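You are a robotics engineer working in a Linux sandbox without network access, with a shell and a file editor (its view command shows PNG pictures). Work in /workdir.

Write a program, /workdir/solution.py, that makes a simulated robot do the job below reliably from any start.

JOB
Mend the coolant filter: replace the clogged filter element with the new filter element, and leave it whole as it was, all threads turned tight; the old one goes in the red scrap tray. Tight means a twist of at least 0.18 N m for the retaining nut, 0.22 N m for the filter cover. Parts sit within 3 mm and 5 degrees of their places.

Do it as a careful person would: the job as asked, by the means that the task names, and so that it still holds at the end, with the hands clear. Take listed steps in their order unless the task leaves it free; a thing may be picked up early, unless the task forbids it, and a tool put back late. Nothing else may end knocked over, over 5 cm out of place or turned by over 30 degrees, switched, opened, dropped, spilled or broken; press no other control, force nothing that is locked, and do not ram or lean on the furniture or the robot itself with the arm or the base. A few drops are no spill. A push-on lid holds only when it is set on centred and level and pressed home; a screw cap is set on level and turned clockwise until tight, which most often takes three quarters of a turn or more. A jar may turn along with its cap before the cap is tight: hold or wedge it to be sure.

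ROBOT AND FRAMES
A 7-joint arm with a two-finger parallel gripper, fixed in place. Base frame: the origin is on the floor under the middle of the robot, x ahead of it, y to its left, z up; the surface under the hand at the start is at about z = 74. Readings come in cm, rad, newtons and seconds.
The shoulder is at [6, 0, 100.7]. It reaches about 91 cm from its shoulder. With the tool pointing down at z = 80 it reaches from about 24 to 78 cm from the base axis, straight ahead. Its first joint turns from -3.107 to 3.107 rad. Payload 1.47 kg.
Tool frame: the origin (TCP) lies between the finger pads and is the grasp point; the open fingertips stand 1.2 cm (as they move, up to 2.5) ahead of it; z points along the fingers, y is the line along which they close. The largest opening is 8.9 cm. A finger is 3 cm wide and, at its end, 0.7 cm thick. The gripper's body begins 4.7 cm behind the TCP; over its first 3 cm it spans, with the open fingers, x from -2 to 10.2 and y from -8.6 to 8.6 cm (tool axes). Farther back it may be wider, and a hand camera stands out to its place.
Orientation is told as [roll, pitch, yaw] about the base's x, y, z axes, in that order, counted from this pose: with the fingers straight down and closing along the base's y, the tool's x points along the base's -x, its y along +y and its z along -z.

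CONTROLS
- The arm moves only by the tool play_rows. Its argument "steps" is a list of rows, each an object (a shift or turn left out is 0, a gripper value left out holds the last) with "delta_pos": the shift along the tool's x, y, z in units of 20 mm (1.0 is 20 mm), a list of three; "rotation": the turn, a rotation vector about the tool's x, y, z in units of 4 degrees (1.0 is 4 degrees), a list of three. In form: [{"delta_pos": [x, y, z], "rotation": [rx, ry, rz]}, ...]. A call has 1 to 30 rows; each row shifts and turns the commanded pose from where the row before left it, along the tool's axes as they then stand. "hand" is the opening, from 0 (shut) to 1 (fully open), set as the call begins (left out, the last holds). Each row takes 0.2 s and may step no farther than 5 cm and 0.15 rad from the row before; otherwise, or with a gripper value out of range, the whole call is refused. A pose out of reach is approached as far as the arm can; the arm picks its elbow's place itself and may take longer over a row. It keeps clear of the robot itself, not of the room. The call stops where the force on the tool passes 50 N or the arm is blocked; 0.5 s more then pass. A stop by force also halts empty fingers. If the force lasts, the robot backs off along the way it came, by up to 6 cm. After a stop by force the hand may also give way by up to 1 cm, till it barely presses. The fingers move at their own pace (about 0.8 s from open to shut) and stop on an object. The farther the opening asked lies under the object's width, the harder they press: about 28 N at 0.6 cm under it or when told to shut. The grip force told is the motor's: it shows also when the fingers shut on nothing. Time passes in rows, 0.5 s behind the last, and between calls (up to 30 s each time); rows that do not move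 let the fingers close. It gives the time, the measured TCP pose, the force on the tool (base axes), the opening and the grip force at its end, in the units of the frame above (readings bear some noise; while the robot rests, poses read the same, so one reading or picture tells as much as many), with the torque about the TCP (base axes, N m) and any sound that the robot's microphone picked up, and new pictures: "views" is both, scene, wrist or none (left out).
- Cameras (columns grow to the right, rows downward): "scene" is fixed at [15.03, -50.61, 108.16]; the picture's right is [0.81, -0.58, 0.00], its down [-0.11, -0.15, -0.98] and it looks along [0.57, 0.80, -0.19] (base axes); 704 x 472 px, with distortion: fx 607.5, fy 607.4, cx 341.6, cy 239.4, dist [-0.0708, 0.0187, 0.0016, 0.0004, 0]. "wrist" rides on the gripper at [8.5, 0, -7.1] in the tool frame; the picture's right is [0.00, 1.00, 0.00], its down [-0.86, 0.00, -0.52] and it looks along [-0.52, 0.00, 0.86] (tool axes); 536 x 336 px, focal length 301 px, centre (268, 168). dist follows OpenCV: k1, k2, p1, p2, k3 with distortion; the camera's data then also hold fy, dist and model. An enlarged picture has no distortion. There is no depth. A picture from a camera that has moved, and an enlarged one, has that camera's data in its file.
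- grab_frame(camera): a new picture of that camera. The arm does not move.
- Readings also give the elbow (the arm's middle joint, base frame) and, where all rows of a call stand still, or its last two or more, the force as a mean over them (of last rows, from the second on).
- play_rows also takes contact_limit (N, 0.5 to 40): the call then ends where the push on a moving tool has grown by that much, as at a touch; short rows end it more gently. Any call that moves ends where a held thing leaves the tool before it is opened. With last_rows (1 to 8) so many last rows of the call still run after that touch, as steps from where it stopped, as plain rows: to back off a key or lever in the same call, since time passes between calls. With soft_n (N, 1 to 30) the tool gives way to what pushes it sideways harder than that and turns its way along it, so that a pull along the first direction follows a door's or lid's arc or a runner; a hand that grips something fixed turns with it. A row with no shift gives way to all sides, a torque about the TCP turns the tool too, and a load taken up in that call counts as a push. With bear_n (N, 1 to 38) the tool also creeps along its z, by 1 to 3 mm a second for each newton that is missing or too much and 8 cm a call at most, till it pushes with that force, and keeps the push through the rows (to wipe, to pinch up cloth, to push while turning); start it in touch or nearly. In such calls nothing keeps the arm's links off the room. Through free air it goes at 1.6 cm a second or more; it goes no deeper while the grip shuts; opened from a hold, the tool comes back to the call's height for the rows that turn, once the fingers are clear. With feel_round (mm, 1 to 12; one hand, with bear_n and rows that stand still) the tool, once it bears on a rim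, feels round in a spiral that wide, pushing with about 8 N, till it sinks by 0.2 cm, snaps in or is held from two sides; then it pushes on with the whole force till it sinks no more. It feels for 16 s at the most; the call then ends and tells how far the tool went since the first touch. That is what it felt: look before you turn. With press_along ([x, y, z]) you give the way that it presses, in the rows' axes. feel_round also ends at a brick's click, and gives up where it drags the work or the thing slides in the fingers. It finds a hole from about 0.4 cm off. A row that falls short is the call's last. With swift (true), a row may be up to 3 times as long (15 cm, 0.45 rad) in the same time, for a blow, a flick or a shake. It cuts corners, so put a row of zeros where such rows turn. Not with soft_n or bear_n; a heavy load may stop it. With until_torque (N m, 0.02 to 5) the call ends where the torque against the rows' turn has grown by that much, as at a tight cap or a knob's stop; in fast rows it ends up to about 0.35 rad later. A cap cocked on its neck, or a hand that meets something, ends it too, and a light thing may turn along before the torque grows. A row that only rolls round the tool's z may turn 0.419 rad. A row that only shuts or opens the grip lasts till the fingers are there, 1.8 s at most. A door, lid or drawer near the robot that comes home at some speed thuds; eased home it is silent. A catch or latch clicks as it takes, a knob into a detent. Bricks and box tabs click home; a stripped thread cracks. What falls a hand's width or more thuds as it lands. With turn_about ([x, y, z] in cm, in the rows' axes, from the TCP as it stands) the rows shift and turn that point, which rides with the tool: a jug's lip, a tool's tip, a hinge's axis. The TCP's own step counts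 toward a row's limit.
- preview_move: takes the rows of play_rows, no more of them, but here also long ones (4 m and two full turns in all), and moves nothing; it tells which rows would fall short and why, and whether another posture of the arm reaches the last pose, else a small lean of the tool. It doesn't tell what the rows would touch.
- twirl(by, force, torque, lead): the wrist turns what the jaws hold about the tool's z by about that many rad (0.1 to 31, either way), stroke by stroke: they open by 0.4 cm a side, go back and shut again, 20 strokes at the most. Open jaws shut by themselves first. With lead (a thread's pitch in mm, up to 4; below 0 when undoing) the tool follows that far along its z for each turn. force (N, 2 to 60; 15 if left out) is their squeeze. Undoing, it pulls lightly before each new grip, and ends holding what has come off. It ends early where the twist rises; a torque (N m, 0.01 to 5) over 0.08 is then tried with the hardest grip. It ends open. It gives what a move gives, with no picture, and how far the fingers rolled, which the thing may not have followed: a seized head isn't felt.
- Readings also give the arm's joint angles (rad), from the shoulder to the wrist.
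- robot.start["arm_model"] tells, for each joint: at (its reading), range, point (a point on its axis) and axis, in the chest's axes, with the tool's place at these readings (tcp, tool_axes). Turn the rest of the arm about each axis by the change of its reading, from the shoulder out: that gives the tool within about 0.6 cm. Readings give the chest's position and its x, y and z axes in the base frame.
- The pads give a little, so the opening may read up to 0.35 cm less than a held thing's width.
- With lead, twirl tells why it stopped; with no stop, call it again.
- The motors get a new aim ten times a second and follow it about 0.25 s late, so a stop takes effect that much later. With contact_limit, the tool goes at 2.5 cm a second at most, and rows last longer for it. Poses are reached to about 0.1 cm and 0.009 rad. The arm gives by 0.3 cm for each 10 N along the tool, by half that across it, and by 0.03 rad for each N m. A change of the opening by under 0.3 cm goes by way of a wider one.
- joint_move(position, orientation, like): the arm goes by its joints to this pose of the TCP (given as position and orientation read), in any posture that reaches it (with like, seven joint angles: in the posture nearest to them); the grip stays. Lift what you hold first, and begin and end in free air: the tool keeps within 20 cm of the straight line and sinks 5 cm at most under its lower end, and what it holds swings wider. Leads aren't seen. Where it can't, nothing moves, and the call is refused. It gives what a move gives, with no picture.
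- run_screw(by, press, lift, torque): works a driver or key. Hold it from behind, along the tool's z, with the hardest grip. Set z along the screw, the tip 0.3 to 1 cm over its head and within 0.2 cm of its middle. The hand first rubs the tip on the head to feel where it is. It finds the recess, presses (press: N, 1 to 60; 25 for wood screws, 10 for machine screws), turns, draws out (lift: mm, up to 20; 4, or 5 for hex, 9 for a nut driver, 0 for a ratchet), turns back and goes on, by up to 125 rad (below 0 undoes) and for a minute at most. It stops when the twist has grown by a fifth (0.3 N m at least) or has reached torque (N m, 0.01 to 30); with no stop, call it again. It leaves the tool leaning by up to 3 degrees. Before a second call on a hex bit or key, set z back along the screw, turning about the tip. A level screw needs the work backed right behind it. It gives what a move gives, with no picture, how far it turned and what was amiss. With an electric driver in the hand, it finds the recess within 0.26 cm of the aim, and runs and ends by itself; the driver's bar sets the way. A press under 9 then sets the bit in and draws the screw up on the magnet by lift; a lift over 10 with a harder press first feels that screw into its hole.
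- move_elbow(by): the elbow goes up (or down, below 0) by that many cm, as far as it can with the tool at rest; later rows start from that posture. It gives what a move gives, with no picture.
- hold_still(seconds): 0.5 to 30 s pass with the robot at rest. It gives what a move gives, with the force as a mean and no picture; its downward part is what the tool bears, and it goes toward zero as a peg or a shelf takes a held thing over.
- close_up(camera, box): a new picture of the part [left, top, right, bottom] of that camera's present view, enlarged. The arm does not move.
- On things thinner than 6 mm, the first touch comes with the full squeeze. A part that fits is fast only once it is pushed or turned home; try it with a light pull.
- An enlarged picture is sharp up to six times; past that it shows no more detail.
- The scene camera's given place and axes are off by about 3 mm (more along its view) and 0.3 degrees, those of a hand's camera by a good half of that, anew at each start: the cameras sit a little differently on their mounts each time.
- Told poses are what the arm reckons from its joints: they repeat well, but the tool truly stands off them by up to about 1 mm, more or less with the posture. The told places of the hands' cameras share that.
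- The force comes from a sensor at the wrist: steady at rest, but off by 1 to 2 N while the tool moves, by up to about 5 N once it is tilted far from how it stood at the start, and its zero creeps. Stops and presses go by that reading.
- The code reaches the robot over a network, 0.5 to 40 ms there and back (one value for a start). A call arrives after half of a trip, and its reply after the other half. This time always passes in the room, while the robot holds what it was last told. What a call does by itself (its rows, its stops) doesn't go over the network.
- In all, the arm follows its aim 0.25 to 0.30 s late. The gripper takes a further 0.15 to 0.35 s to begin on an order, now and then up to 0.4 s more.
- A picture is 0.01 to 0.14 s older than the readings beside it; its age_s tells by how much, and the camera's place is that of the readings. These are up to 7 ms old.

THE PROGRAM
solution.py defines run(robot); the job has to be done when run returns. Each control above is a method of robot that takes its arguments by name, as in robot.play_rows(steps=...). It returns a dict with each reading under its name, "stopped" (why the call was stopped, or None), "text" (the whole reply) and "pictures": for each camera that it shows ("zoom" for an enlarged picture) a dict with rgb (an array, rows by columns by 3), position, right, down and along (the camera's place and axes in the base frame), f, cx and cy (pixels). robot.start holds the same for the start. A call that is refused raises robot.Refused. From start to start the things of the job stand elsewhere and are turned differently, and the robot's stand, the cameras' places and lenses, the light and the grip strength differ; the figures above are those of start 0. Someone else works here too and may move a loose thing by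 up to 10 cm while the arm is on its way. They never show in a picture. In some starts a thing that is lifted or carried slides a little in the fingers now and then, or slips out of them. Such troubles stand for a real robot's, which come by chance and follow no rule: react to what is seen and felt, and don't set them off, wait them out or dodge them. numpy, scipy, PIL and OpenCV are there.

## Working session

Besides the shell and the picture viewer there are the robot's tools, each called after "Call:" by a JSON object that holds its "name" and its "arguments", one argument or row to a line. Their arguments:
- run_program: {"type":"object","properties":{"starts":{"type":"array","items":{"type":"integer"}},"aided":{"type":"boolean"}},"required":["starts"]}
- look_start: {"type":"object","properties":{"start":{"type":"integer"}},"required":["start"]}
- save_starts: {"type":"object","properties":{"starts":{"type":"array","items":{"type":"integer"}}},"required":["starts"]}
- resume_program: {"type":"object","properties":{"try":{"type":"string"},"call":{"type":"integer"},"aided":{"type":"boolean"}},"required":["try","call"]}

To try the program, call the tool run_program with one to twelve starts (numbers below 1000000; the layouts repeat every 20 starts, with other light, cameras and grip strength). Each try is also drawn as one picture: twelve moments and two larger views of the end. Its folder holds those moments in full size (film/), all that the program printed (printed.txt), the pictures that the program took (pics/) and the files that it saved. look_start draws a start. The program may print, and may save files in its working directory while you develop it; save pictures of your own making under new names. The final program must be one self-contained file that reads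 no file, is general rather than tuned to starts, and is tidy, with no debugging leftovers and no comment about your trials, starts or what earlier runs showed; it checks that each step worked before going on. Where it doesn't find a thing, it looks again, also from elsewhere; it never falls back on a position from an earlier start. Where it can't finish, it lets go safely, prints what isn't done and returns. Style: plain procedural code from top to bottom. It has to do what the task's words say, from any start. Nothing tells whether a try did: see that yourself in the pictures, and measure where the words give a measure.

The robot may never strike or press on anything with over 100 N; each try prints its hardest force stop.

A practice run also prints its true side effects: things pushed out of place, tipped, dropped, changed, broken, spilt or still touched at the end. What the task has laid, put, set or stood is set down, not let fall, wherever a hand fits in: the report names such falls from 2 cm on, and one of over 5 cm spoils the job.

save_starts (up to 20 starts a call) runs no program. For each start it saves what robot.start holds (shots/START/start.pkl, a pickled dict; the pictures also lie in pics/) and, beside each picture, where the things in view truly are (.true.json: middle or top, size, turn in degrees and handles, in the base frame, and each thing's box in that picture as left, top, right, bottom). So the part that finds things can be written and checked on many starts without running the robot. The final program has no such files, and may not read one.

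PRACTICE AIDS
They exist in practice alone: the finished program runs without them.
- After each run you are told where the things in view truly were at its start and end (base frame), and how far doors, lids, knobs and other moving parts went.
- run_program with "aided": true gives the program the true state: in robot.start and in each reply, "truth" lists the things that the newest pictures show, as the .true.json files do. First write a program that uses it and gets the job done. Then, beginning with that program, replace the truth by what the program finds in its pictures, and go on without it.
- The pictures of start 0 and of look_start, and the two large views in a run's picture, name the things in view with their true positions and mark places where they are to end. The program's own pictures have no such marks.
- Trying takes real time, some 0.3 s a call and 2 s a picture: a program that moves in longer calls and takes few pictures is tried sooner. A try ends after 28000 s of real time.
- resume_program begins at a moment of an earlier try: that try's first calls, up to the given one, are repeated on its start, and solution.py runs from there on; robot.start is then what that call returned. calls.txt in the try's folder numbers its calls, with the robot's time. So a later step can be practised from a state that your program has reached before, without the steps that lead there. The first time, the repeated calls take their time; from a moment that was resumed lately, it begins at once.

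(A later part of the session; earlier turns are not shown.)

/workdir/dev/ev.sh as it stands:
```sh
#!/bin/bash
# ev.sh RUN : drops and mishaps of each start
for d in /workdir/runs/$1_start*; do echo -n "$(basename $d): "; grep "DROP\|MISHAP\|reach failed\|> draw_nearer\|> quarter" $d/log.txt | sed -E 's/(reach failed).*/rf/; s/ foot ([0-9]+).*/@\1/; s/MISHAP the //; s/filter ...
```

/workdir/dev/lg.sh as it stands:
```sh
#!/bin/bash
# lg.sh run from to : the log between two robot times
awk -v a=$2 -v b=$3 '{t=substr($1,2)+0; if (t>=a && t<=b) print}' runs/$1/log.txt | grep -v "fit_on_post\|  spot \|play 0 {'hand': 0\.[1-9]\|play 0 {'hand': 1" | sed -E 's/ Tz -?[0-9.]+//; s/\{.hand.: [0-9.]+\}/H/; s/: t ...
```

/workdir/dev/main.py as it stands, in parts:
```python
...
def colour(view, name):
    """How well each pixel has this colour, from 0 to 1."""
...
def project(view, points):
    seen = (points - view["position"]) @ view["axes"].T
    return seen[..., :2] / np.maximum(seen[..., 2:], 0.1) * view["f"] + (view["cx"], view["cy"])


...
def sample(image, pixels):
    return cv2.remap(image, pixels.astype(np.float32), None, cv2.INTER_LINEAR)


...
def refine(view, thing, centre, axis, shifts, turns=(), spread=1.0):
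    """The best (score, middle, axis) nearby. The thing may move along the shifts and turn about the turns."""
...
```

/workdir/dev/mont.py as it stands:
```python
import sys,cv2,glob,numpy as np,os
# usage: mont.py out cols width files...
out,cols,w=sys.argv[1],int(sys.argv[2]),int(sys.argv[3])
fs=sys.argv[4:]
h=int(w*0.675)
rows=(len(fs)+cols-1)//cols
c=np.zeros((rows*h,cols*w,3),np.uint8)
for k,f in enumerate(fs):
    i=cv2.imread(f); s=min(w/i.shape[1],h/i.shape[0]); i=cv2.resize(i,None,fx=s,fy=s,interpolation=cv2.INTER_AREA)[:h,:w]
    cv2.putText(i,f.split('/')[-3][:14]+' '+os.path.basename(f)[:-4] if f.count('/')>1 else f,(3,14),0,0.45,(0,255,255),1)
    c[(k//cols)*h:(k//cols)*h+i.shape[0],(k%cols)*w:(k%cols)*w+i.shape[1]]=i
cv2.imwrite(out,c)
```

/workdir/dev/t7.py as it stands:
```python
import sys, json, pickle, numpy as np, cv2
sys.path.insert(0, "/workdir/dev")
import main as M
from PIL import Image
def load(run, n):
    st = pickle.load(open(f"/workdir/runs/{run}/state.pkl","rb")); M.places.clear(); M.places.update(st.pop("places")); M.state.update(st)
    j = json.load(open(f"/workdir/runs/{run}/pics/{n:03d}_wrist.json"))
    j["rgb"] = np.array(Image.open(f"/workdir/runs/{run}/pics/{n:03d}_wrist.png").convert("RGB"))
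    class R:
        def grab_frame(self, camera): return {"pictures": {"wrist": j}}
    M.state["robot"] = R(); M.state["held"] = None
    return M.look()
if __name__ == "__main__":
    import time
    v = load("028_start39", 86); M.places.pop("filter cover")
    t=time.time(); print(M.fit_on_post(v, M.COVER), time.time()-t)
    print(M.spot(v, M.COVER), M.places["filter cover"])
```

Call:
{"name": "run_program", "arguments": {
  "starts": [40,44,45,48,50,51,52,53,54,55]
}}

```text
start 40: the program ran to its end; ended at 939 s after 547 calls; force stops 0; side effects: none; picture: runs/032_start40/film.png
truly, at the start (base frame, cm): filter element middle [67.7, -5.9, 77.6], turned -109.0 degrees; retaining nut middle [62.0, 5.0, 86.1], turned -90.0 degrees; filter cover middle [62.0, 5.0, 83.5], turned -90.0 degrees; clogged filter element middle [62.0, 5.0, 81.6], turned -90.0 degrees; red scrap tray top [63.0, 33.0, 74.4], turned -90.0 degrees
truly, at the end (base frame, cm): filter element middle [62.0, 5.1, 81.6], turned -102.0 degrees; retaining nut middle [62.0, 5.0, 86.1], turned 123.0 degrees; filter cover middle [62.0, 5.0, 83.5], turned 133.0 degrees; clogged filter element middle [63.3, 33.6, 76.4], turned 151.0 degrees; red scrap tray top [63.0, 33.8, 74.4], turned -90.0 degrees; leaflet middle [91.2, 7.8, 87.3], turned -92.0 degrees; scrap tray middle [63.0, 33.8, 75.7], turned -90.0 degrees

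start 44: the program ran to its end; ended at 888 s after 504 calls; force stops 0; side effects: none; picture: runs/032_start44/film.png
truly, at the start (base frame, cm): filter element middle [44.1, -5.6, 77.6], turned -171.0 degrees; retaining nut middle [57.0, 0.0, 86.1], turned -90.0 degrees; filter cover middle [57.0, 0.0, 83.5], turned -90.0 degrees; clogged filter element middle [57.0, 0.0, 81.6], turned -90.0 degrees; red scrap tray top [58.0, 28.0, 74.4], turned -90.0 degrees; scrap tray middle [58.0, 28.0, 75.7], turned -90.0 degrees
truly, at the end (base frame, cm): filter element middle [57.0, 0.0, 81.6], turned 139.0 degrees; retaining nut middle [57.0, 0.0, 86.1], turned 75.0 degrees; filter cover middle [57.0, 0.0, 83.5], turned -14.0 degrees; clogged filter element middle [57.4, 27.8, 76.4], turned -34.0 degrees; red scrap tray top [58.0, 28.0, 74.4], turned -90.0 degrees; leaflet middle [84.7, 5.2, 87.3], turned -98.0 degrees; scrap tray middle [58.0, 28.0, 75.7], turned -90.0 degrees

start 45: the program ran to its end; ended at 1456 s after 863 calls; force stops 7, the hardest at 76 N; side effects: none; picture: runs/032_start45/film.png
truly, at the start (base frame, cm): filter element middle [54.0, -20.4, 77.6], turned 163.0 degrees; retaining nut middle [57.0, -10.0, 86.1], turned -90.0 degrees; filter cover middle [57.0, -10.0, 83.5], turned -90.0 degrees; clogged filter element middle [57.0, -10.0, 81.6], turned -90.0 degrees; red scrap tray top [58.0, 18.0, 74.4], turned -90.0 degrees
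truly, at the end (base frame, cm): filter element middle [57.0, -10.0, 81.6], turned -107.0 degrees; retaining nut middle [57.0, -10.0, 86.1], turned -12.0 degrees; filter cover middle [57.1, -10.1, 92.5], turned 132.0 degrees; clogged filter element middle [58.0, 17.9, 78.0], turned -65.0 degrees; red scrap tray top [58.0, 18.0, 74.4], turned -90.0 degrees; leaflet middle [85.5, -4.3, 87.3], turned -86.0 degrees; scrap tray middle [58.0, 18.0, 75.7], turned -90.0 degrees
Stopped: the arm was held up. Not done: screw the cover tight.

start 48: the program ran to its end; ended at 868 s after 492 calls; force stops 0; side effects: none; picture: runs/032_start48/film.png
truly, at the start (base frame, cm): filter element middle [23.5, -48.2, 77.6], turned 158.0 degrees; retaining nut middle [47.4, -40.3, 86.1], turned -135.0 degrees; filter cover middle [47.4, -40.3, 83.5], turned -135.0 degrees; clogged filter element middle [47.4, -40.3, 81.6], turned -135.0 degrees; red scrap tray top [67.9, -21.2, 74.4], turned -135.0 degrees; scrap tray middle [67.9, -21.2, 75.7], turned -135.0 degrees
truly, at the end (base frame, cm): filter element middle [47.3, -40.3, 81.6], turned -152.0 degrees; retaining nut middle [47.4, -40.3, 86.1], turned -167.0 degrees; filter cover middle [47.4, -40.3, 83.5], turned -24.0 degrees; clogged filter element middle [69.4, -20.5, 76.4], turned -160.0 degrees; red scrap tray top [68.7, -20.4, 74.4], turned -138.0 degrees; leaflet middle [66.9, -54.2, 87.3], turned -126.0 degrees; scrap tray middle [68.7, -20.4, 75.7], turned -138.0 degrees

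start 50: the program ran to its end; ended at 715 s after 399 calls; force stops 0; side effects: filter nut was dropped, not set down; filter old was dropped, not set down; filter cover was dropped, not set down; picture: runs/032_start50/film.png
truly, at the start (base frame, cm): filter element middle [59.9, 46.3, 77.6], turned 161.0 degrees; retaining nut middle [50.9, 43.8, 86.1], turned -45.0 degrees; filter cover middle [50.9, 43.8, 83.5], turned -45.0 degrees; clogged filter element middle [50.9, 43.8, 81.6], turned -45.0 degrees; red scrap tray top [31.8, 64.3, 74.4], turned -45.0 degrees; scrap tray middle [31.8, 64.3, 75.7], turned -45.0 degrees
truly, at the end (base frame, cm): filter element middle [62.6, 51.3, 76.0], turned 127.0 degrees; retaining nut middle [41.8, 32.8, 74.9], turned 77.0 degrees; filter cover middle [59.9, 26.8, 79.5], turned -91.0 degrees; clogged filter element middle [31.4, 64.3, 76.4], turned 12.0 degrees; red scrap tray top [31.8, 64.4, 74.4], turned -45.0 degrees; leaflet middle [77.9, 55.7, 87.3], turned -54.0 degrees; scrap tray middle [31.8, 64.4, 75.7], turned -45.0 degrees
Stopped: the slanting grip missed the new element. Not done: fit the new element; screw the nut tight; screw the cover tight.

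start 51: the program ran to its end; ended at 1022 s after 578 calls; force stops 0; side effects: none; picture: runs/032_start51/film.png
truly, at the start (base frame, cm): filter element middle [51.5, -19.7, 77.6], turned 113.0 degrees; retaining nut middle [57.0, 5.0, 86.1], turned -90.0 degrees; filter cover middle [57.0, 5.0, 83.5], turned -90.0 degrees; clogged filter element middle [57.0, 5.0, 81.6], turned -90.0 degrees; red scrap tray top [58.0, 33.0, 74.4], turned -90.0 degrees; scrap tray middle [58.0, 33.0, 75.7], turned -90.0 degrees
truly, at the end (base frame, cm): filter element middle [57.0, 5.1, 81.6], turned 121.0 degrees; retaining nut middle [57.0, 5.0, 86.1], turned -36.0 degrees; filter cover middle [57.0, 5.0, 83.5], turned -165.0 degrees; clogged filter element middle [58.3, 33.4, 76.4], turned 5.0 degrees; red scrap tray top [57.7, 33.1, 74.4], turned -91.0 degrees; leaflet middle [82.0, 12.3, 87.3], turned -79.0 degrees; scrap tray middle [57.7, 33.1, 75.7], turned -91.0 degrees

start 52: the program ran to its end; ended at 984 s after 555 calls; force stops 0; side effects: none; picture: runs/032_start52/film.png
truly, at the start (base frame, cm): filter element middle [65.0, 4.1, 77.6], turned 43.0 degrees; retaining nut middle [57.0, 10.0, 86.1], turned -90.0 degrees; filter cover middle [57.0, 10.0, 83.5], turned -90.0 degrees; clogged filter element middle [57.0, 10.0, 81.6], turned -90.0 degrees; red scrap tray top [58.0, 38.0, 74.4], turned -90.0 degrees
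truly, at the end (base frame, cm): filter element middle [57.0, 10.1, 81.6], turned 94.0 degrees; retaining nut middle [57.0, 10.0, 86.1], turned 14.0 degrees; filter cover middle [57.0, 10.0, 83.5], turned 159.0 degrees; clogged filter element middle [58.4, 38.9, 76.4], turned 33.0 degrees; red scrap tray top [58.0, 38.7, 74.4], turned -89.0 degrees; leaflet middle [86.6, 18.3, 87.3], turned -83.0 degrees; scrap tray middle [58.0, 38.7, 75.7], turned -89.0 degrees

start 53: the program ran to its end; ended at 1030 s after 585 calls; force stops 0; side effects: filter cover on the floor; picture: runs/032_start53/film.png
truly, at the start (base frame, cm): filter element middle [47.3, 24.8, 77.6], turned 84.0 degrees; retaining nut middle [54.4, 40.3, 86.1], turned -45.0 degrees; filter cover middle [54.4, 40.3, 83.5], turned -45.0 degrees; clogged filter element middle [54.4, 40.3, 81.6], turned -45.0 degrees; red scrap tray top [35.4, 60.8, 74.4], turned -45.0 degrees
truly, at the end (base frame, cm): filter element middle [54.4, 40.3, 81.6], turned 93.0 degrees; retaining nut middle [54.4, 40.3, 86.1], turned -103.0 degrees; clogged filter element middle [35.6, 60.9, 78.0], turned -19.0 degrees; red scrap tray top [35.4, 60.8, 74.4], turned -45.0 degrees; leaflet middle [70.6, 56.8, 87.3], turned -38.0 degrees
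Stopped: the filter cover is not where it was seen. Not done: screw the cover tight.

start 54: the program ran to its end; ended at 718 s after 407 calls; force stops 0; side effects: none; picture: runs/032_start54/film.png
truly, at the start (base frame, cm): filter element middle [60.5, -12.8, 77.6], turned 23.0 degrees; retaining nut middle [62.0, 0.0, 86.1], turned -90.0 degrees; filter cover middle [62.0, 0.0, 83.5], turned -90.0 degrees; clogged filter element middle [62.0, 0.0, 81.6], turned -90.0 degrees
truly, at the end (base frame, cm): filter element middle [62.0, 0.0, 81.6], turned -67.0 degrees; retaining nut middle [62.0, 0.0, 86.1], turned 24.0 degrees; filter cover middle [62.0, 0.0, 83.5], turned -14.0 degrees; clogged filter element middle [63.1, 27.5, 78.0], turned -52.0 degrees; red scrap tray top [63.0, 28.0, 74.4], turned -90.0 degrees; leaflet middle [88.9, -2.3, 87.3], turned -80.0 degrees; scrap tray middle [63.0, 28.0, 75.7], turned -90.0 degrees

start 55: the program ran to its end; ended at 373 s after 224 calls; force stops 9, the hardest at 65 N; side effects: none; picture: runs/032_start55/film.png
truly, at the start (base frame, cm): filter element middle [60.2, -26.6, 77.6], turned -107.0 degrees; retaining nut middle [62.0, -5.0, 86.1], turned -90.0 degrees; filter cover middle [62.0, -5.0, 83.5], turned -90.0 degrees; clogged filter element middle [62.0, -5.0, 81.6], turned -90.0 degrees; red scrap tray top [63.0, 23.0, 74.4], turned -90.0 degrees; scrap tray middle [63.0, 23.0, 75.7], turned -90.0 degrees
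truly, at the end (base frame, cm): filter element middle [60.2, -26.6, 77.6], turned -107.0 degrees; filter cover middle [49.0, -6.0, 79.5], turned 61.0 degrees; clogged filter element middle [62.0, -5.0, 81.6], turned -90.0 degrees; leaflet middle [84.9, 7.1, 87.3], turned -91.0 degrees; scrap tray middle [63.0, 23.0, 75.7], turned -90.0 degrees
Stopped: the arm was held up. Not done: take the nut off; put the clogged element in the scrap tray; fit the new element; screw the nut tight; screw the cover tight.
The hand could not be withdrawn: the arm was held up.
```

```bash
cd /workdir; dev/ev.sh 032 400
```

```text
032_start40: [230] DROP nut@6; [233] nut slipped; x2 [293] quarter; x2 [430] DROP clogged @11; [433] clogged  slipped; [541] DROP nut@12; [544] nut slipped; [723] DROP cover@16; [725] cover slipped; [754] rf; [788] quarter; 

032_start44: [218] DROP nut@10; [221] nut slipped; x2 [292] quarter; x2 [430] DROP clogged @7; [433] clogged  slipped; [497] DROP new @16; [499] new  slipped; [548] quarter; 

032_start45: [221] DROP nut@10; [224] nut slipped; [257] quarter; [287] nut slipped; [322] quarter; [347] nut slipped; [387] quarter; [391] nut slipped; [424] quarter; x2 [512] nut slipped; [616] DROP new @11; [620] new  slipped; [661] quarter; [912] DROP cover@14; [915] cover slipped; [992] arm was held up; [1015] fingers do not get around the cover; [1030] rf; x6 [1148] arm was held up; [1164] rf; [1206] arm

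032_start48: [120] DROP cover@16; [122] arm was held up; x2 [161] cover does not stand where it was put; [192] quarter; [354] DROP nut@13; [357] nut slipped; [423] DROP clogged @13; [426] clogged  slipped; [511] DROP new @6; [514] new  slipped; [600] DROP nut@13; [603] nut slipped; 

032_start50: [123] DROP cover@16; [126] cover slipped; [152] arm was held up; [288] DROP nut@7; [291] nut slipped; [347] DROP clogged @7; [351] clogged  slipped; [413] DROP new @11; [417] new  slipped; [428] draw; [449] slanting grip missed the new ; [464] draw; [485] slanting grip missed the new ; [500] draw; [521] slanting grip missed the new ; [537] draw; [559] slanting grip missed the new ; [572] draw; [59

032_start51: [120] DROP cover@14; [123] cover slipped; [156] quarter; [314] DROP nut@13; [317] nut slipped; [381] quarter; [418] nut slipped; [483] DROP clogged @13; [487] clogged  slipped; [555] DROP new @4; [558] new  slipped; [772] DROP cover@14; [776] cover slipped; [783] draw; [810] slanting grip missed the cover; [826] draw; [879] quarter; 

032_start52: [121] DROP cover@8; [124] cover slipped; [152] rf; x5 [302] quarter; [489] DROP clogged @6; [493] clogged  slipped; [559] DROP new @11; [562] new  slipped; [605] quarter; [706] DROP nut@12; [710] nut slipped; [873] rf; 

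032_start53: [120] DROP cover@16; [124] cover slipped; [258] nut slipped; [289] DROP nut@11; [292] nut slipped; [417] DROP nut@3; [420] nut slipped; [449] quarter; [451] nut slipped; [482] quarter; x2 [734] DROP cover@16; [737] cover slipped; [816] draw; [831] cover is not where it was seen; [846] draw; [859] cover is not where it was seen; [875] draw; [888] cover is not where it was seen; [901] draw; [915] co

032_start54: [243] DROP clogged @6; [245] clogged  slipped; [302] DROP new @14; [305] new  slipped; [354] quarter; [453] DROP nut@14; [456] nut slipped; 

032_start55: [120] DROP cover@10; [123] cover slipped; [157] quarter; [317] DROP nut@13; [320] nut slipped; [363] arm was held up; 
```

```bash
cd /workdir; dev/lg.sh 032_start55 345 373 j | cut -c1-190 | head -24; echo; dev/lg.sh 032_start45 910 995 | cut -c1-160 | grep -v "play J\|get_clear" | head -40; echo; dev/lg.sh 032_start50 424 450 | cut -c1-160
```

```text
[351] play 30 {'cl': 5} -> 61.99 -10.64 89.12 F -0.6 0.0 0.2 op 5.07 j [-0.12 0.4 -0.09 1.73 0.04 1.01 1.37] 
[353] play 6 {'cl': 5} -> 61.92 -10.64 86.1 F -0.4 -0.5 0.0 op 5.07 j [-0.11 0.44 -0.09 1.77 0.05 0.93 1.37] 
[353] fit_near v20 retaining nut [ 61.95 -10.62 75.49] [ 0.94 -0.02 -0.33] = (0.46,[ 62. -11.37 75.86],[1. 0.03 0. ])
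[354] play 1 -> 61.98 -11.37 86.14 F -0.4 -0.5 -0.1 op 5.07 j [-0.13 0.44 -0.08 1.76 0.05 0.94 1.31] 
[357] play 12 {'cl': 2.5} -> 61.97 -11.4 80.36 F -0.5 -0.3 0.1 op 5.07 j [-0.13 0.54 -0.08 1.8 0.06 0.81 1.3 ] 
[357] fit_near v21 retaining nut [ 62. -11.37 75.86] [1. 0.03 0. ] = (0.4,[ 61.95 -11.36 75.86],[1. 0.07 0. ])
[358] play 1 -> 61.97 -11.39 80.37 F -0.5 -0.5 -0.2 op 5.07 j [-0.14 0.54 -0.07 1.8 0.05 0.81 1.26] 
[359] play 6 {'cl': 2.5} -> 61.95 -11.39 77.52 F -0.6 -0.4 -0.2 op 5.07 j [-0.14 0.59 -0.07 1.81 0.06 0.74 1.26] 
[359] fit_near v22 retaining nut [ 61.95 -11.36 75.86] [1. 0.07 0. ] = (0.3,[ 62.2 -11.11 75.86],[ 1. -0.09 0. ])
[359] search v22 retaining nut (0.22,[ 60.48 -10.41 75.26],[-1. 0.07 0. ])
[362] play 0 H -> 62.09 -11.38 77.57 F 2.3 -0.2 -0.2 op 2.72 j [-0.14 0.59 -0.07 1.81 0.06 0.74 1.26] 
[362] close_on retaining nut 2.7 = True
[363] MISHAP the arm was held up
[363] play 3 -> 62.07 -11.33 77.64 F 3.7 -1.0 -0.1 op 2.72 j [-0.12 0.6 -0.09 1.8 0.05 0.76 1.29] st 3 
[363] > get_clear
[364] MISHAP the arm was held up
[364] play 13 -> 62.06 -11.31 77.66 F 4.3 -1.2 -2.6 op 2.69 j [-0.11 0.6 -0.1 1.79 0.05 0.77 1.31] st 4 
[364] > get_clear
[366] MISHAP the arm was held up
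[366] play 13 -> 62.04 -11.3 77.67 F 5.5 -0.9 -1.0 op 2.69 j [-0.1 0.59 -0.1 1.8 0.05 0.76 1.31] st 4 
[366] > get_clear
[367] MISHAP the arm was held up
[367] play 13 -> 62.04 -11.29 77.68 F 5.6 -1.7 -3.9 op 2.69 j [-0.1 0.59 -0.1 1.8 0.06 0.76 1.31] st 4 
[367] > get_clear

[910] play 3 -> 58.04 -33.18 86.79 F 0.0 -1.0 -1.1 op 5.85 
[912] play 7 -> 57.29 -19.11 91.67 F 0.0 -1.1 -0.8 op 5.85 
[912] DROP filter cover foot 14.11 [ 0.28 -5.91 23.98]
[914] play 4 H -> 57.1 -14.41 99.65 F -0.1 -1.0 -0.1 op 6.6 
[915] play 2 -> 56.9 -10.11 100.86 F 0.0 -0.8 0.1 op 6.6 
[915] play 1 -> 56.94 -10.14 103.75 F -0.5 -1.0 0.2 op 6.6 
[915] MISHAP the filter cover slipped out of the fingers
[918] play 2 -> 56.93 -10.11 105.79 F -0.1 -0.9 0.0 op 8.61 
[918] play 1 -> 56.93 -10.1 105.83 F -0.1 -0.7 0.1 op 8.61 
[918] > screw_on filter cover
[918] > bring_over_post filter cover
[918] > find filter cover
[921] play 4 -> 52.17 -3.66 105.78 F 0.2 -1.0 0.3 op 8.89 
[922] play 4 {'cl': 5} -> 52.21 -3.67 103.86 F 0.2 -0.9 0.3 op 8.89 
[922] search v58 filter cover (0.27,[ 78.33 -21.29 76.81],[-0.94 -0.34 0. ])
[922] fit_near v58 filter cover [ 78.33 -21.29 76.81] [-0.94 -0.34 0. ] = (0.27,[ 78.31 -21.27 76.81],[-0.94 -0.34 0. ])
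[924] play 1 -> 52.22 -3.67 104.34 F 0.1 -0.8 0.1 op 8.89 
[929] play 5 -> 63.5 -5.56 104.32 F 0.4 -0.9 -0.2 op 8.89 
[930] play 1 {'cl': 5} -> 63.52 -5.59 103.86 F 0.0 -0.7 0.1 op 8.89 
[930] search v59 filter cover (0.22,[ 76.58 -21.36 76.81],[0.99 0.15 0. ])
[930] fit_near v59 filter cover [ 76.58 -21.36 76.81] [0.99 0.15 0. ] = (0.22,[ 76.57 -21.33 76.81],[0.99 0.15 0. ])
[931] play 1 -> 63.5 -5.57 104.12 F 0.3 -0.7 0.1 op 8.89 
[936] play 5 -> 61.33 -16.8 104.12 F 0.1 -0.7 0.2 op 8.89 
[936] play 1 {'cl': 5} -> 61.34 -16.83 103.92 F 0.0 -1.0 0.4 op 8.89 
[936] search v60 filter cover (0.13,[73.22 -6.93 76.81],[-1. -0.09 0. ])
[936] fit_near v60 filter cover [73.22 -6.93 76.81] [-1. -0.09 0. ] = (0.13,[73.14 -6.28 76.81],[-1. -0.03 0. ])
[938] play 1 -> 61.32 -16.84 104.18 F 0.4 -1.0 0.2 op 8.89 
[942] play 5 -> 50.11 -14.21 104.21 F 0.4 -0.7 0.9 op 8.89 
[943] play 1 {'cl': 5} -> 50.09 -14.28 103.93 F 0.3 -1.1 0.2 op 8.89 
[943] search v61 filter cover (0.41,[ 58.06 -37.32 79.41],[0. 0. 1.])
[943] fit_near v61 filter cover [ 58.06 -37.32 79.41] [0. 0. 1.] = (0.41,[ 58.06 -37.34 79.41],[0. 0. 1.])
[943] choose_grip filter cover 0 = (1.88,0,5.8,8.2)
[955] play 11 -> 58.11 -37.35 103.94 F 0.3 -1.0 0.1 op 8.19 
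[960] play 23 {'cl': 5} -> 58.1 -37.29 92.82 F 0.1 -1.0 0.1 op 8.19 
[960] fit_near v62 filter cover [ 58.06 -37.34 79.41] [0. 0. 1.] = (0.74,[ 58.12 -38.33 79.72],[-0.1 0.29 0.95])
[961] play 1 -> 57.59 -36.74 92.78 F 0.3 -1.1 -0.1 op 8.19 
[964] play 12 {'cl': 2.5} -> 57.54 -36.69 87.17 F 0.6 -1.0 0.4 op 8.19 
[964] fit_near v63 filter cover [ 58.12 -38.33 79.72] [-0.1 0.29 0.95] = (0.61,[ 57.78 -37.3 79.41],[0. 0. 1.])
[965] play 1 -> 57.85 -37.24 87.23 F 0.3 -0.9 0.0 op 8.19 
[967] play 7 {'cl': 2.5} -> 57.78 -37.29 83.81 F 0.3 -1.0 0.1 op 8.19 

[426] play J [ 51.94 44. 104.2 ] -> 51.98 43.99 104.15 F 0.2 -0.3 -0.7 op 8.88 
[427] play 4 -> 43.88 43.81 104.17 F 0.1 -0.4 -0.5 op 8.88 
[428] play 1 {'cl': 5} -> 43.95 43.83 103.98 F 0.2 -0.2 -0.4 op 8.88 
[428] search v24 new element (0.45,[62.81 51.13 75.98],[0.79 0.61 0. ])
[428] fit_near v24 new element [62.81 51.13 75.98] [0.79 0.61 0. ] = (0.45,[62.82 51.11 75.98],[0.79 0.61 0. ])
[428] > draw_nearer new element
[434] play J [ 43.94 43.82 103.98] -> 43.97 43.82 103.99 F -0.1 -0.5 -0.4 op 8.88 
[435] play 5 -> 54.83 43.87 103.98 F -0.3 -0.4 -0.2 op 8.88 
[441] play 25 {'cl': 5} -> 55.07 44.11 91.96 F 0.0 -0.2 -0.6 op 8.88 
[443] play 7 -> 59.07 47.76 87.98 F 1.0 -0.9 -1.1 op 8.88 
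[443] fit_near v25 new element [62.81 51.13 75.98] [0.79 0.61 0. ] = (0.61,[62.58 51.12 75.98],[0.8 0.6 0. ])
[446] play 2 -> 61.64 50.26 88.0 F 0.2 -0.8 -0.5 op 6.16 
[447] play 2 -> 61.57 50.35 82.27 F 0.0 -0.7 -0.8 op 6.19 
[448] play 17 {'cl': 3} -> 61.71 50.39 81.91 F 3.9 1.5 -2.1 op 6.16 st 3 
[449] play 0 H -> 61.7 50.38 81.91 F 4.3 1.4 -3.2 op 0.0 
[449] close_on new element 4.0 = False
[449] MISHAP the slanting grip missed the new element
[449] > get_clear
```

```bash
cd /workdir; for r in 032_start45 032_start40 032_start44 032_start51 032_start53; do echo $r; grep -B7 "MISHAP the retaining nut slipped" runs/$r/log.txt | grep -v "fit_\|spot\|search" | awk '/^--/{if(!d)printf "%s\n", b; b=""; d=0; next} /DROP/{d=1} {b=b $0 "\n"} END{if(!d)printf "%s", b}' | sed -E 's/ F .* op / op /; s/ j \[.*//' | cut -c1-90 | paste -sd' ' | sed 's/fingers/\n/g; s/  */ /g' | cut -c1-520; done
```

```text
032_start45
[274] play 0 {'hand': 0.550561797752809} -> 43.91 -13.09 83.9 op 4.97 [276] play 8 -> 43.96 -11.31 87.91 op 4.97 [278] play 3 -> 43.99 -11.29 81.77 op 4.97 [282] play 17 {'contact_limit': 3} -> 43.98 -11.33 76.8 op 4.97 [283] play 0 {'hand': 0.0} -> 43.99 -11.32 76.8 op 2.96 [283] close_on retaining nut 2.7 = True [284] play 3 -> 43.89 -11.3 79.86 op 2.96 [287] MISHAP the retaining nut slipped out of the 
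 [337] play 0 {'hand': 0.550561797752809} -> 41.89 -15.11 83.91 op 4.91 [339] play 5 -> 42.01 -16.72 87.98 op 4.91 [340] play 2 -> 42.01 -16.68 82.15 op 4.91 [344] play 17 {'contact_limit': 3} -> 42.02 -16.7 77.13 op 4.91 [345] play 0 {'hand': 0.0} -> 42.02 -16.7 77.13 op 2.89 [345] close_on retaining nut 2.7 = True [346] play 2 -> 41.95 -16.64 79.82 op 2.76 [347] MISHAP the retaining nut slipped out of the 
 [386] play 0 {'hand': 0.0} -> 42.05 -16.99 76.9 op 2.89 [386] close_on retaining nut 2.7 = True [387] play 3 -> 42.03 -16.98 79.94 op 2.89 [387] > quarter_turn retaining nut [387] turning_place retaining nut = ([43.94 -9.07 73.91],1.18) [387] > put [43.94 -9.07 73.91] 1.18 [389] play 1 -> 42.01 -16.95 80.51 op 2.89 [391] MISHAP the retaining nut slipped out of the 
 [500] play 0 {'hand': 0.550561797752809} -> 43.94 -5.13 83.93 op 4.91 [502] play 5 -> 43.68 -6.83 87.94 op 4.91 [503] play 2 -> 43.69 -6.84 82.13 op 4.91 [507] play 17 {'contact_limit': 3} -> 43.72 -6.81 77.19 op 4.91 [508] play 0 {'hand': 0.0} -> 43.72 -6.82 77.21 op 2.76 [508] close_on retaining nut 2.7 = True [509] play 2 -> 43.72 -6.79 79.84 op 2.76 [512] MISHAP the retaining nut slipped out of the 

032_start40
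[258] play 1 -> 51.24 7.83 80.11 op 5.07 [260] play 6 {'contact_limit': 2.5} -> 51.19 7.85 77.23 op 5.07 [262] play 0 {'hand': 0.0} -> 51.2 7.85 77.24 op 2.88 [262] close_on retaining nut 2.7 = True [263] MISHAP the retaining nut slipped out of the 
 
032_start44
[249] play 1 -> 63.76 -3.78 79.79 op 5.09 [251] play 6 {'contact_limit': 2.5} -> 63.8 -3.76 77.09 op 5.09 [252] play 0 {'hand': 0.0} -> 63.76 -3.77 77.04 op 2.91 [252] close_on retaining nut 2.7 = True [254] MISHAP the retaining nut slipped out of the 

032_start51
[406] play 5 -> 44.3 0.62 88.01 op 4.87 [406] play 2 -> 44.33 0.62 82.15 op 4.87 [410] play 17 {'contact_limit': 3} -> 44.27 0.61 77.12 op 4.87 [412] play 0 {'hand': 0.0} -> 44.26 0.61 77.14 op 2.88 [412] close_on retaining nut 2.7 = True [413] play 2 -> 44.3 0.58 79.84 op 2.88 [416] play 13 -> 43.95 2.13 79.88 op 2.73 [418] MISHAP the retaining nut slipped out of the 

032_start53
[247] play 1 -> 54.42 40.33 88.88 op 2.62 [248] play 0 {'hand': 0.46067415730337075} -> 54.42 40.35 88.85 op 4.03 [251] play 13 -> 54.32 40.38 88.88 op 4.03 [252] play 0 {'hand': 0.0} -> 54.4 40.34 88.84 op 2.69 [252] close_on retaining nut 2.7 = True [255] play 13 -> 54.42 40.37 88.93 op 2.69 [256] play 1 -> 54.38 40.33 89.4 op 2.69 [258] MISHAP the retaining nut slipped out of the 
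 [448] play 0 {'hand': 0.0} -> 37.98 30.14 77.0 op 2.9 [448] close_on retaining nut 2.7 = True [449] play 3 -> 37.97 30.1 80.06 op 2.62 [449] > quarter_turn retaining nut [449] turning_place retaining nut = ([43.34 25.32 73.98],1.57) [449] > put [43.34 25.32 73.98] 1.57 [451] MISHAP the retaining nut slipped out of the 
```

```bash
cd /workdir; dev/lg.sh 032_start45 967 1032 | cut -c1-160 | grep -v "play J\|get_clear" | head -40; dev/lg.sh 032_start45 1130 1150 | cut -c1-160 | tail -12;  echo; dev/lg.sh 032_start55 322 345 | cut -c1-160 | grep "fit_near\|search"; echo;  dev/lg.sh 032_start48 118 128 | cut -c1-160; dev/lg.sh 032_start50 145 153 | cut -c1-160
```

```text
[967] play 7 {'cl': 2.5} -> 57.78 -37.29 83.81 F 0.3 -1.0 0.1 op 8.19 
[967] fit_near v64 filter cover [ 57.78 -37.3 79.41] [0. 0. 1.] = (0.37,[ 57.87 -37.29 79.41],[0. 0. 1.])
[967] search v64 filter cover (0.39,[ 60.23 -44.79 76.81],[-0.8 -0.6 0. ])
[971] play 0 H -> 57.78 -37.3 83.84 F 0.2 -1.0 0.1 op 5.72 
[971] close_on filter cover 5.8 = True
[972] play 3 -> 57.79 -37.28 86.75 F 0.4 -0.9 -1.4 op 5.67 
[976] play 16 -> 56.96 -10.05 98.56 F 0.6 -1.0 -0.7 op 5.67 
[976] inhand filter cover 0.42 [-0.07 -0.01 4.64] [ 0. 0. -1.]
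[976] inhand filter cover 0.42 [-0.06 -0.01 4.64] [ 0. 0. -1.]
[976] inhand filter cover 0.45 [ 0.05 -0.01 4.6 ] [-0.02 0. -1. ]
[976] inhand filter cover 0.45 [ 0.06 -0.01 4.6 ] [-0.02 0. -1. ]
[976] > start_thread filter cover
[977] play 1 -> 56.96 -10.08 98.47 F 0.3 -1.0 -1.2 op 5.67 
[979] play 30 {'cl': 5, 'soft_n': 1} -> 56.98 -10.09 97.07 F 0.2 -1.1 0.5 op 5.67 st 10 
[980] play 1 -> 56.99 -10.09 97.07 F -0.2 -0.9 2.2 op 5.67 
[987] play 30 {'until_torque': 0.15} -> 56.98 -10.19 97.08 F -1.2 -2.4 6.4 op 5.67 
[988] play 1 -> 56.98 -10.18 97.08 F -0.8 -2.5 5.1 op 5.67 
[988] play 1 -> 57.02 -10.02 97.27 F -0.1 -1.0 -1.2 op 5.67 
[989] play 1 -> 57.06 -10.05 97.06 F -1.1 -1.2 3.5 op 5.67 
[992] MISHAP the arm was held up
[992] play 3 -> 56.95 -10.04 93.28 F 0.1 -1.2 1.6 op 7.2 st 3 
[995] play 6 -> 56.91 -10.04 98.86 F 0.3 -1.1 -0.2 op 8.89 
[996] play 1 -> 56.92 -10.03 98.88 F 0.1 -1.1 -0.1 op 8.89 
[996] > screw_on filter cover
[996] > bring_over_post filter cover
[996] > find filter cover
[998] play 3 -> 56.88 -10.09 105.51 F 0.2 -1.1 0.0 op 8.89 
[1000] play 4 -> 50.11 -14.2 105.55 F 0.0 -1.3 0.0 op 8.89 
[1002] play 4 {'cl': 5} -> 50.12 -14.21 103.93 F 0.1 -1.0 0.1 op 8.89 
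[1002] search v66 filter cover (0.27,[66.97 -4.55 76.81],[-0.82 -0.57 0. ])
[1002] fit_near v66 filter cover [66.97 -4.55 76.81] [-0.82 -0.57 0. ] = (0.27,[66.97 -4.53 76.81],[-0.82 -0.57 0. ])
[1012] play 4 -> 58.07 -9.27 103.91 F 0.1 -1.5 0.5 op 7.59 
[1014] play 7 {'cl': 5} -> 58.0 -9.24 100.74 F -0.1 -1.2 0.0 op 7.59 
[1015] play 10 {'cl': 4} -> 58.03 -9.27 99.61 F -0.2 -1.0 0.9 op 7.59 st 5 
[1015] MISHAP the fingers do not get around the filter cover
[1018] play 2 -> 57.98 -9.21 101.63 F -0.1 -1.3 -0.1 op 8.89 
[1018] play 1 -> 57.99 -9.2 101.6 F 0.0 -1.2 -0.2 op 8.89 
[1018] > screw_on filter cover
[1018] > bring_over_post filter cover
[1018] > find filter cover
[1131] inhand filter cover 0.4 [-0.24 -0.02 4.47] [-0.04 0. -1. ]
[1131] > start_thread filter cover
[1132] play 1 -> 56.92 -10.02 98.46 F -0.2 -1.1 -1.0 op 5.8 
[1135] play 30 {'cl': 5, 'soft_n': 1} -> 56.98 -10.05 96.46 F 0.2 -1.4 -0.1 op 5.8 st 14 
[1136] play 1 -> 56.99 -10.05 96.46 F -0.4 -1.1 2.4 op 5.8 
[1142] play 30 {'until_torque': 0.15} -> 57.0 -10.07 96.45 F -0.5 -1.2 6.0 op 5.77 
[1143] play 1 -> 57.0 -10.08 96.45 F -0.4 -0.8 5.0 op 5.77 
[1144] play 1 -> 56.93 -10.09 96.65 F -0.3 -1.4 -1.1 op 5.77 
[1145] play 1 -> 57.0 -10.07 96.44 F -1.4 -0.7 3.1 op 5.77 
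[1148] MISHAP the arm was held up
[1148] play 3 -> 57.75 -10.13 93.45 F -0.8 -0.7 3.3 op 7.2 st 3 
[1148] > get_clear

[327] search v17 retaining nut (0.18,[60.72 1.68 75.26],[0.09 1. 0. ])
[327] fit_near v17 retaining nut [60.72 1.68 75.26] [0.09 1. 0. ] = (0.17,[60.45 1.86 75.86],[0.12 0.99 0. ])
[334] search v18 retaining nut (0.08,[ 63.21 -12.94 75.26],[-0.26 -0.97 0. ])
[334] fit_near v18 retaining nut [ 63.21 -12.94 75.26] [-0.26 -0.97 0. ] = (0.08,[ 63.2 -12.95 75.26],[-0.26 -0.96 0. ])
[339] search v19 retaining nut (0.17,[ 60.4 -10.53 75.26],[-0.97 0.26 0. ])
[339] fit_near v19 retaining nut [ 60.4 -10.53 75.26] [-0.97 0.26 0. ] = (0.29,[ 61.95 -10.62 75.49],[ 0.94 -0.02 -0.33])

[120] play 19 {'cl': 10} -> 47.35 -40.29 98.05 F -0.3 0.0 -1.7 op 5.78 
[120] free_spot = [ 36.35 -53.27 73.94]
[120] > put [ 36.35 -53.27 73.94]
[120] DROP filter cover foot 16.24 [-2.49 -2.94 26.05]
[121] play 4 H -> 43.89 -44.39 98.4 F -0.2 0.0 -0.3 op 6.57 
[122] MISHAP the arm was held up
[122] play 2 -> 43.29 -45.58 95.59 F 6.0 8.6 13.6 op 6.86 
[122] > get_clear
[126] MISHAP the arm was held up
[126] play 2 -> 42.44 -46.06 96.38 F 0.1 -0.1 -0.1 op 8.81 
[126] > get_clear
[128] play 2 -> 42.5 -46.05 98.54 F 0.0 -0.4 -0.3 op 8.81 
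[128] play 1 -> 42.5 -46.06 98.5 F 0.0 0.0 -0.1 op 8.81 
[128] > park filter cover
[128] > find filter cover
[149] play 13 -> 50.93 43.73 88.31 F 0.0 -0.1 0.2 op 7.17 
[150] play 0 H -> 50.96 43.71 88.37 F -0.4 0.3 2.2 op 5.85 
[150] close_on filter cover 5.8 = True
[152] MISHAP the arm was held up
[152] play 13 -> 50.94 43.74 88.28 F -1.2 1.7 0.1 op 5.85 st 3: the held thing left th 
[152] > get_clear
```

```bash
cd /workdir; F=$(ls runs/032_start45/pics/*_wrist.png | sort -t/ -k4 -n | sed -n 63,66p); echo $F; python3 dev/mont.py dev/m.png 4 400 $F
```

```text
runs/032_start45/pics/610_wrist.png runs/032_start45/pics/615_wrist.png runs/032_start45/pics/618_wrist.png runs/032_start45/pics/621_wrist.png
```

View /workdir/dev/m.png

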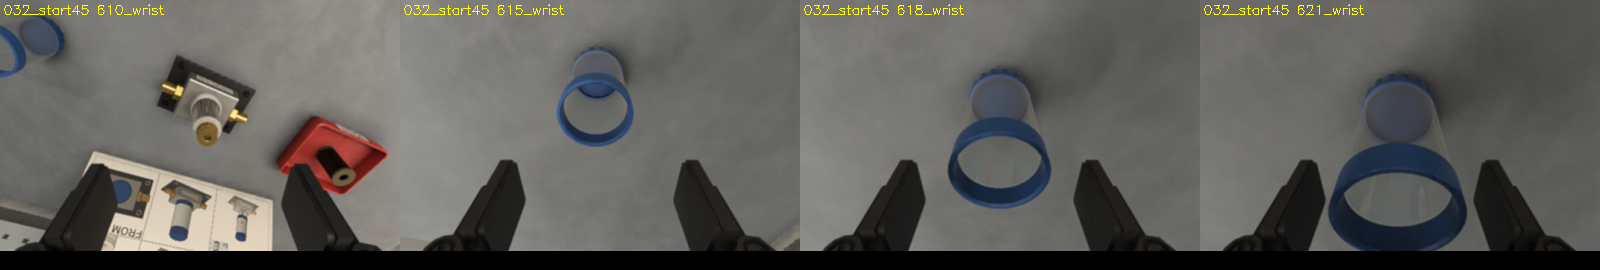

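```bash
cd /workdir; cat > dev/t8.py <<'EOF'
from t7 import *
np.set_printoptions(precision=2, suppress=True)
for n in (610,615,618,621):
    v = load("032_start45", n)
    for sg in (1,-1):
        s, c, a = M.refine(v, M.COVER, np.array([57.8,-37.3,79.41]), sg*M.UP, M.LEVEL, M.UP*.25)
        pts = c + a*5.4 + np.array([[0,0,0],[1,0,0],[-1,0,0],[0,1,0],[0,-1,0]])
        print(n, sg, round(s,2), c, M.sample(M.colour(v,"blue"), M.project(v, pts[None])))
EOF
python3 dev/t8.py
```

```text
610 1 0.41 [ 58.06 -37.33  79.41] [[0. 0. 0. 0. 0.]]
610 -1 0.36 [ 57.94 -37.1   79.41] [[0.96 0.87 0.73 0.57 0.97]]
615 1 0.69 [ 57.75 -37.26  79.41] [[0. 0. 0. 0. 0.]]
615 -1 0.62 [ 57.76 -37.17  79.41] [[0.71 1.   0.02 0.   1.  ]]
618 1 0.61 [ 57.78 -37.3   79.41] [[0. 0. 0. 0. 0.]]
618 -1 0.5 [ 57.81 -37.19  79.41] [[0.36 0.   0.44 0.19 0.59]]
621 1 0.37 [ 57.68 -37.38  79.41] [[0.   0.83 0.   0.   1.  ]]
621 -1 0.38 [ 57.61 -37.11  79.41] [[0.   0.   0.18 0.   0.37]]
```

```bash
cd /workdir; F=$(ls runs/032_start55/pics/*_wrist.png | sed -n 19,22p); echo $F; python3 dev/mont.py dev/m.png 2 536 $F; grep -h -A3 "until_torque': 0.15" runs/032_start*/log.txt | sed -E 's/.*-> //; s/ Tz.*//' | awk '/--/{print ""; next}{printf "%s/%s  ", $3, $7}' | head -24
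```

```text
runs/032_start55/pics/228_wrist.png runs/032_start55/pics/234_wrist.png runs/032_start55/pics/238_wrist.png runs/032_start55/pics/245_wrist.png
88.95/3.1  88.95/1.6  88.95/-6.6  88.95/1.5  
88.34/0.6  88.34/-1.0  88.34/-8.3  88.34/-0.9  
88.78/2.9  88.78/0.7  88.78/-7.2  88.78/0.1  
88.28/3.5  88.28/0.7  88.28/-6.8  88.28/0.0  
88.78/2.9  88.78/0.5  88.78/-6.7  88.78/0.4  
97.08/6.4  97.08/5.1  97.27/-1.2  97.06/3.5  
96.45/6.0  96.45/5.0  96.65/-1.1  96.44/3.1  
96.4/6.0  96.4/4.7  96.63/-0.7  96.4/3.1  
97.05/6.8  97.05/5.1  97.27/-0.5  97.07/3.5  
97.08/7.3  97.08/6.1  97.4/-0.7  97.08/1.8  
97.18/6.9  97.18/5.3  97.39/-0.2  97.19/3.8  
96.44/7.1  96.44/5.2  96.66/-0.8  96.44/3.0  
88.83/2.5  88.83/0.7  88.83/-6.2  88.83/0.8  
88.31/2.8  88.31/1.1  88.31/-6.4  88.31/0.2  
88.76/1.6  88.76/0.0  88.77/-7.4  88.76/0.0  
88.27/2.6  88.27/2.5  88.28/-8.6  88.27/0.3  
88.88/3.5  88.88/1.0  88.88/-6.2  88.88/0.6  
88.34/3.0  88.34/1.1  88.35/-5.9  88.34/1.1  
88.86/2.4  88.86/0.6  88.87/-5.8  88.87/-0.4  
88.8/2.9  88.8/0.8  88.8/-6.1  88.8/0.9  
88.37/3.6  88.37/1.7  88.37/-5.4  88.37/0.6  
```

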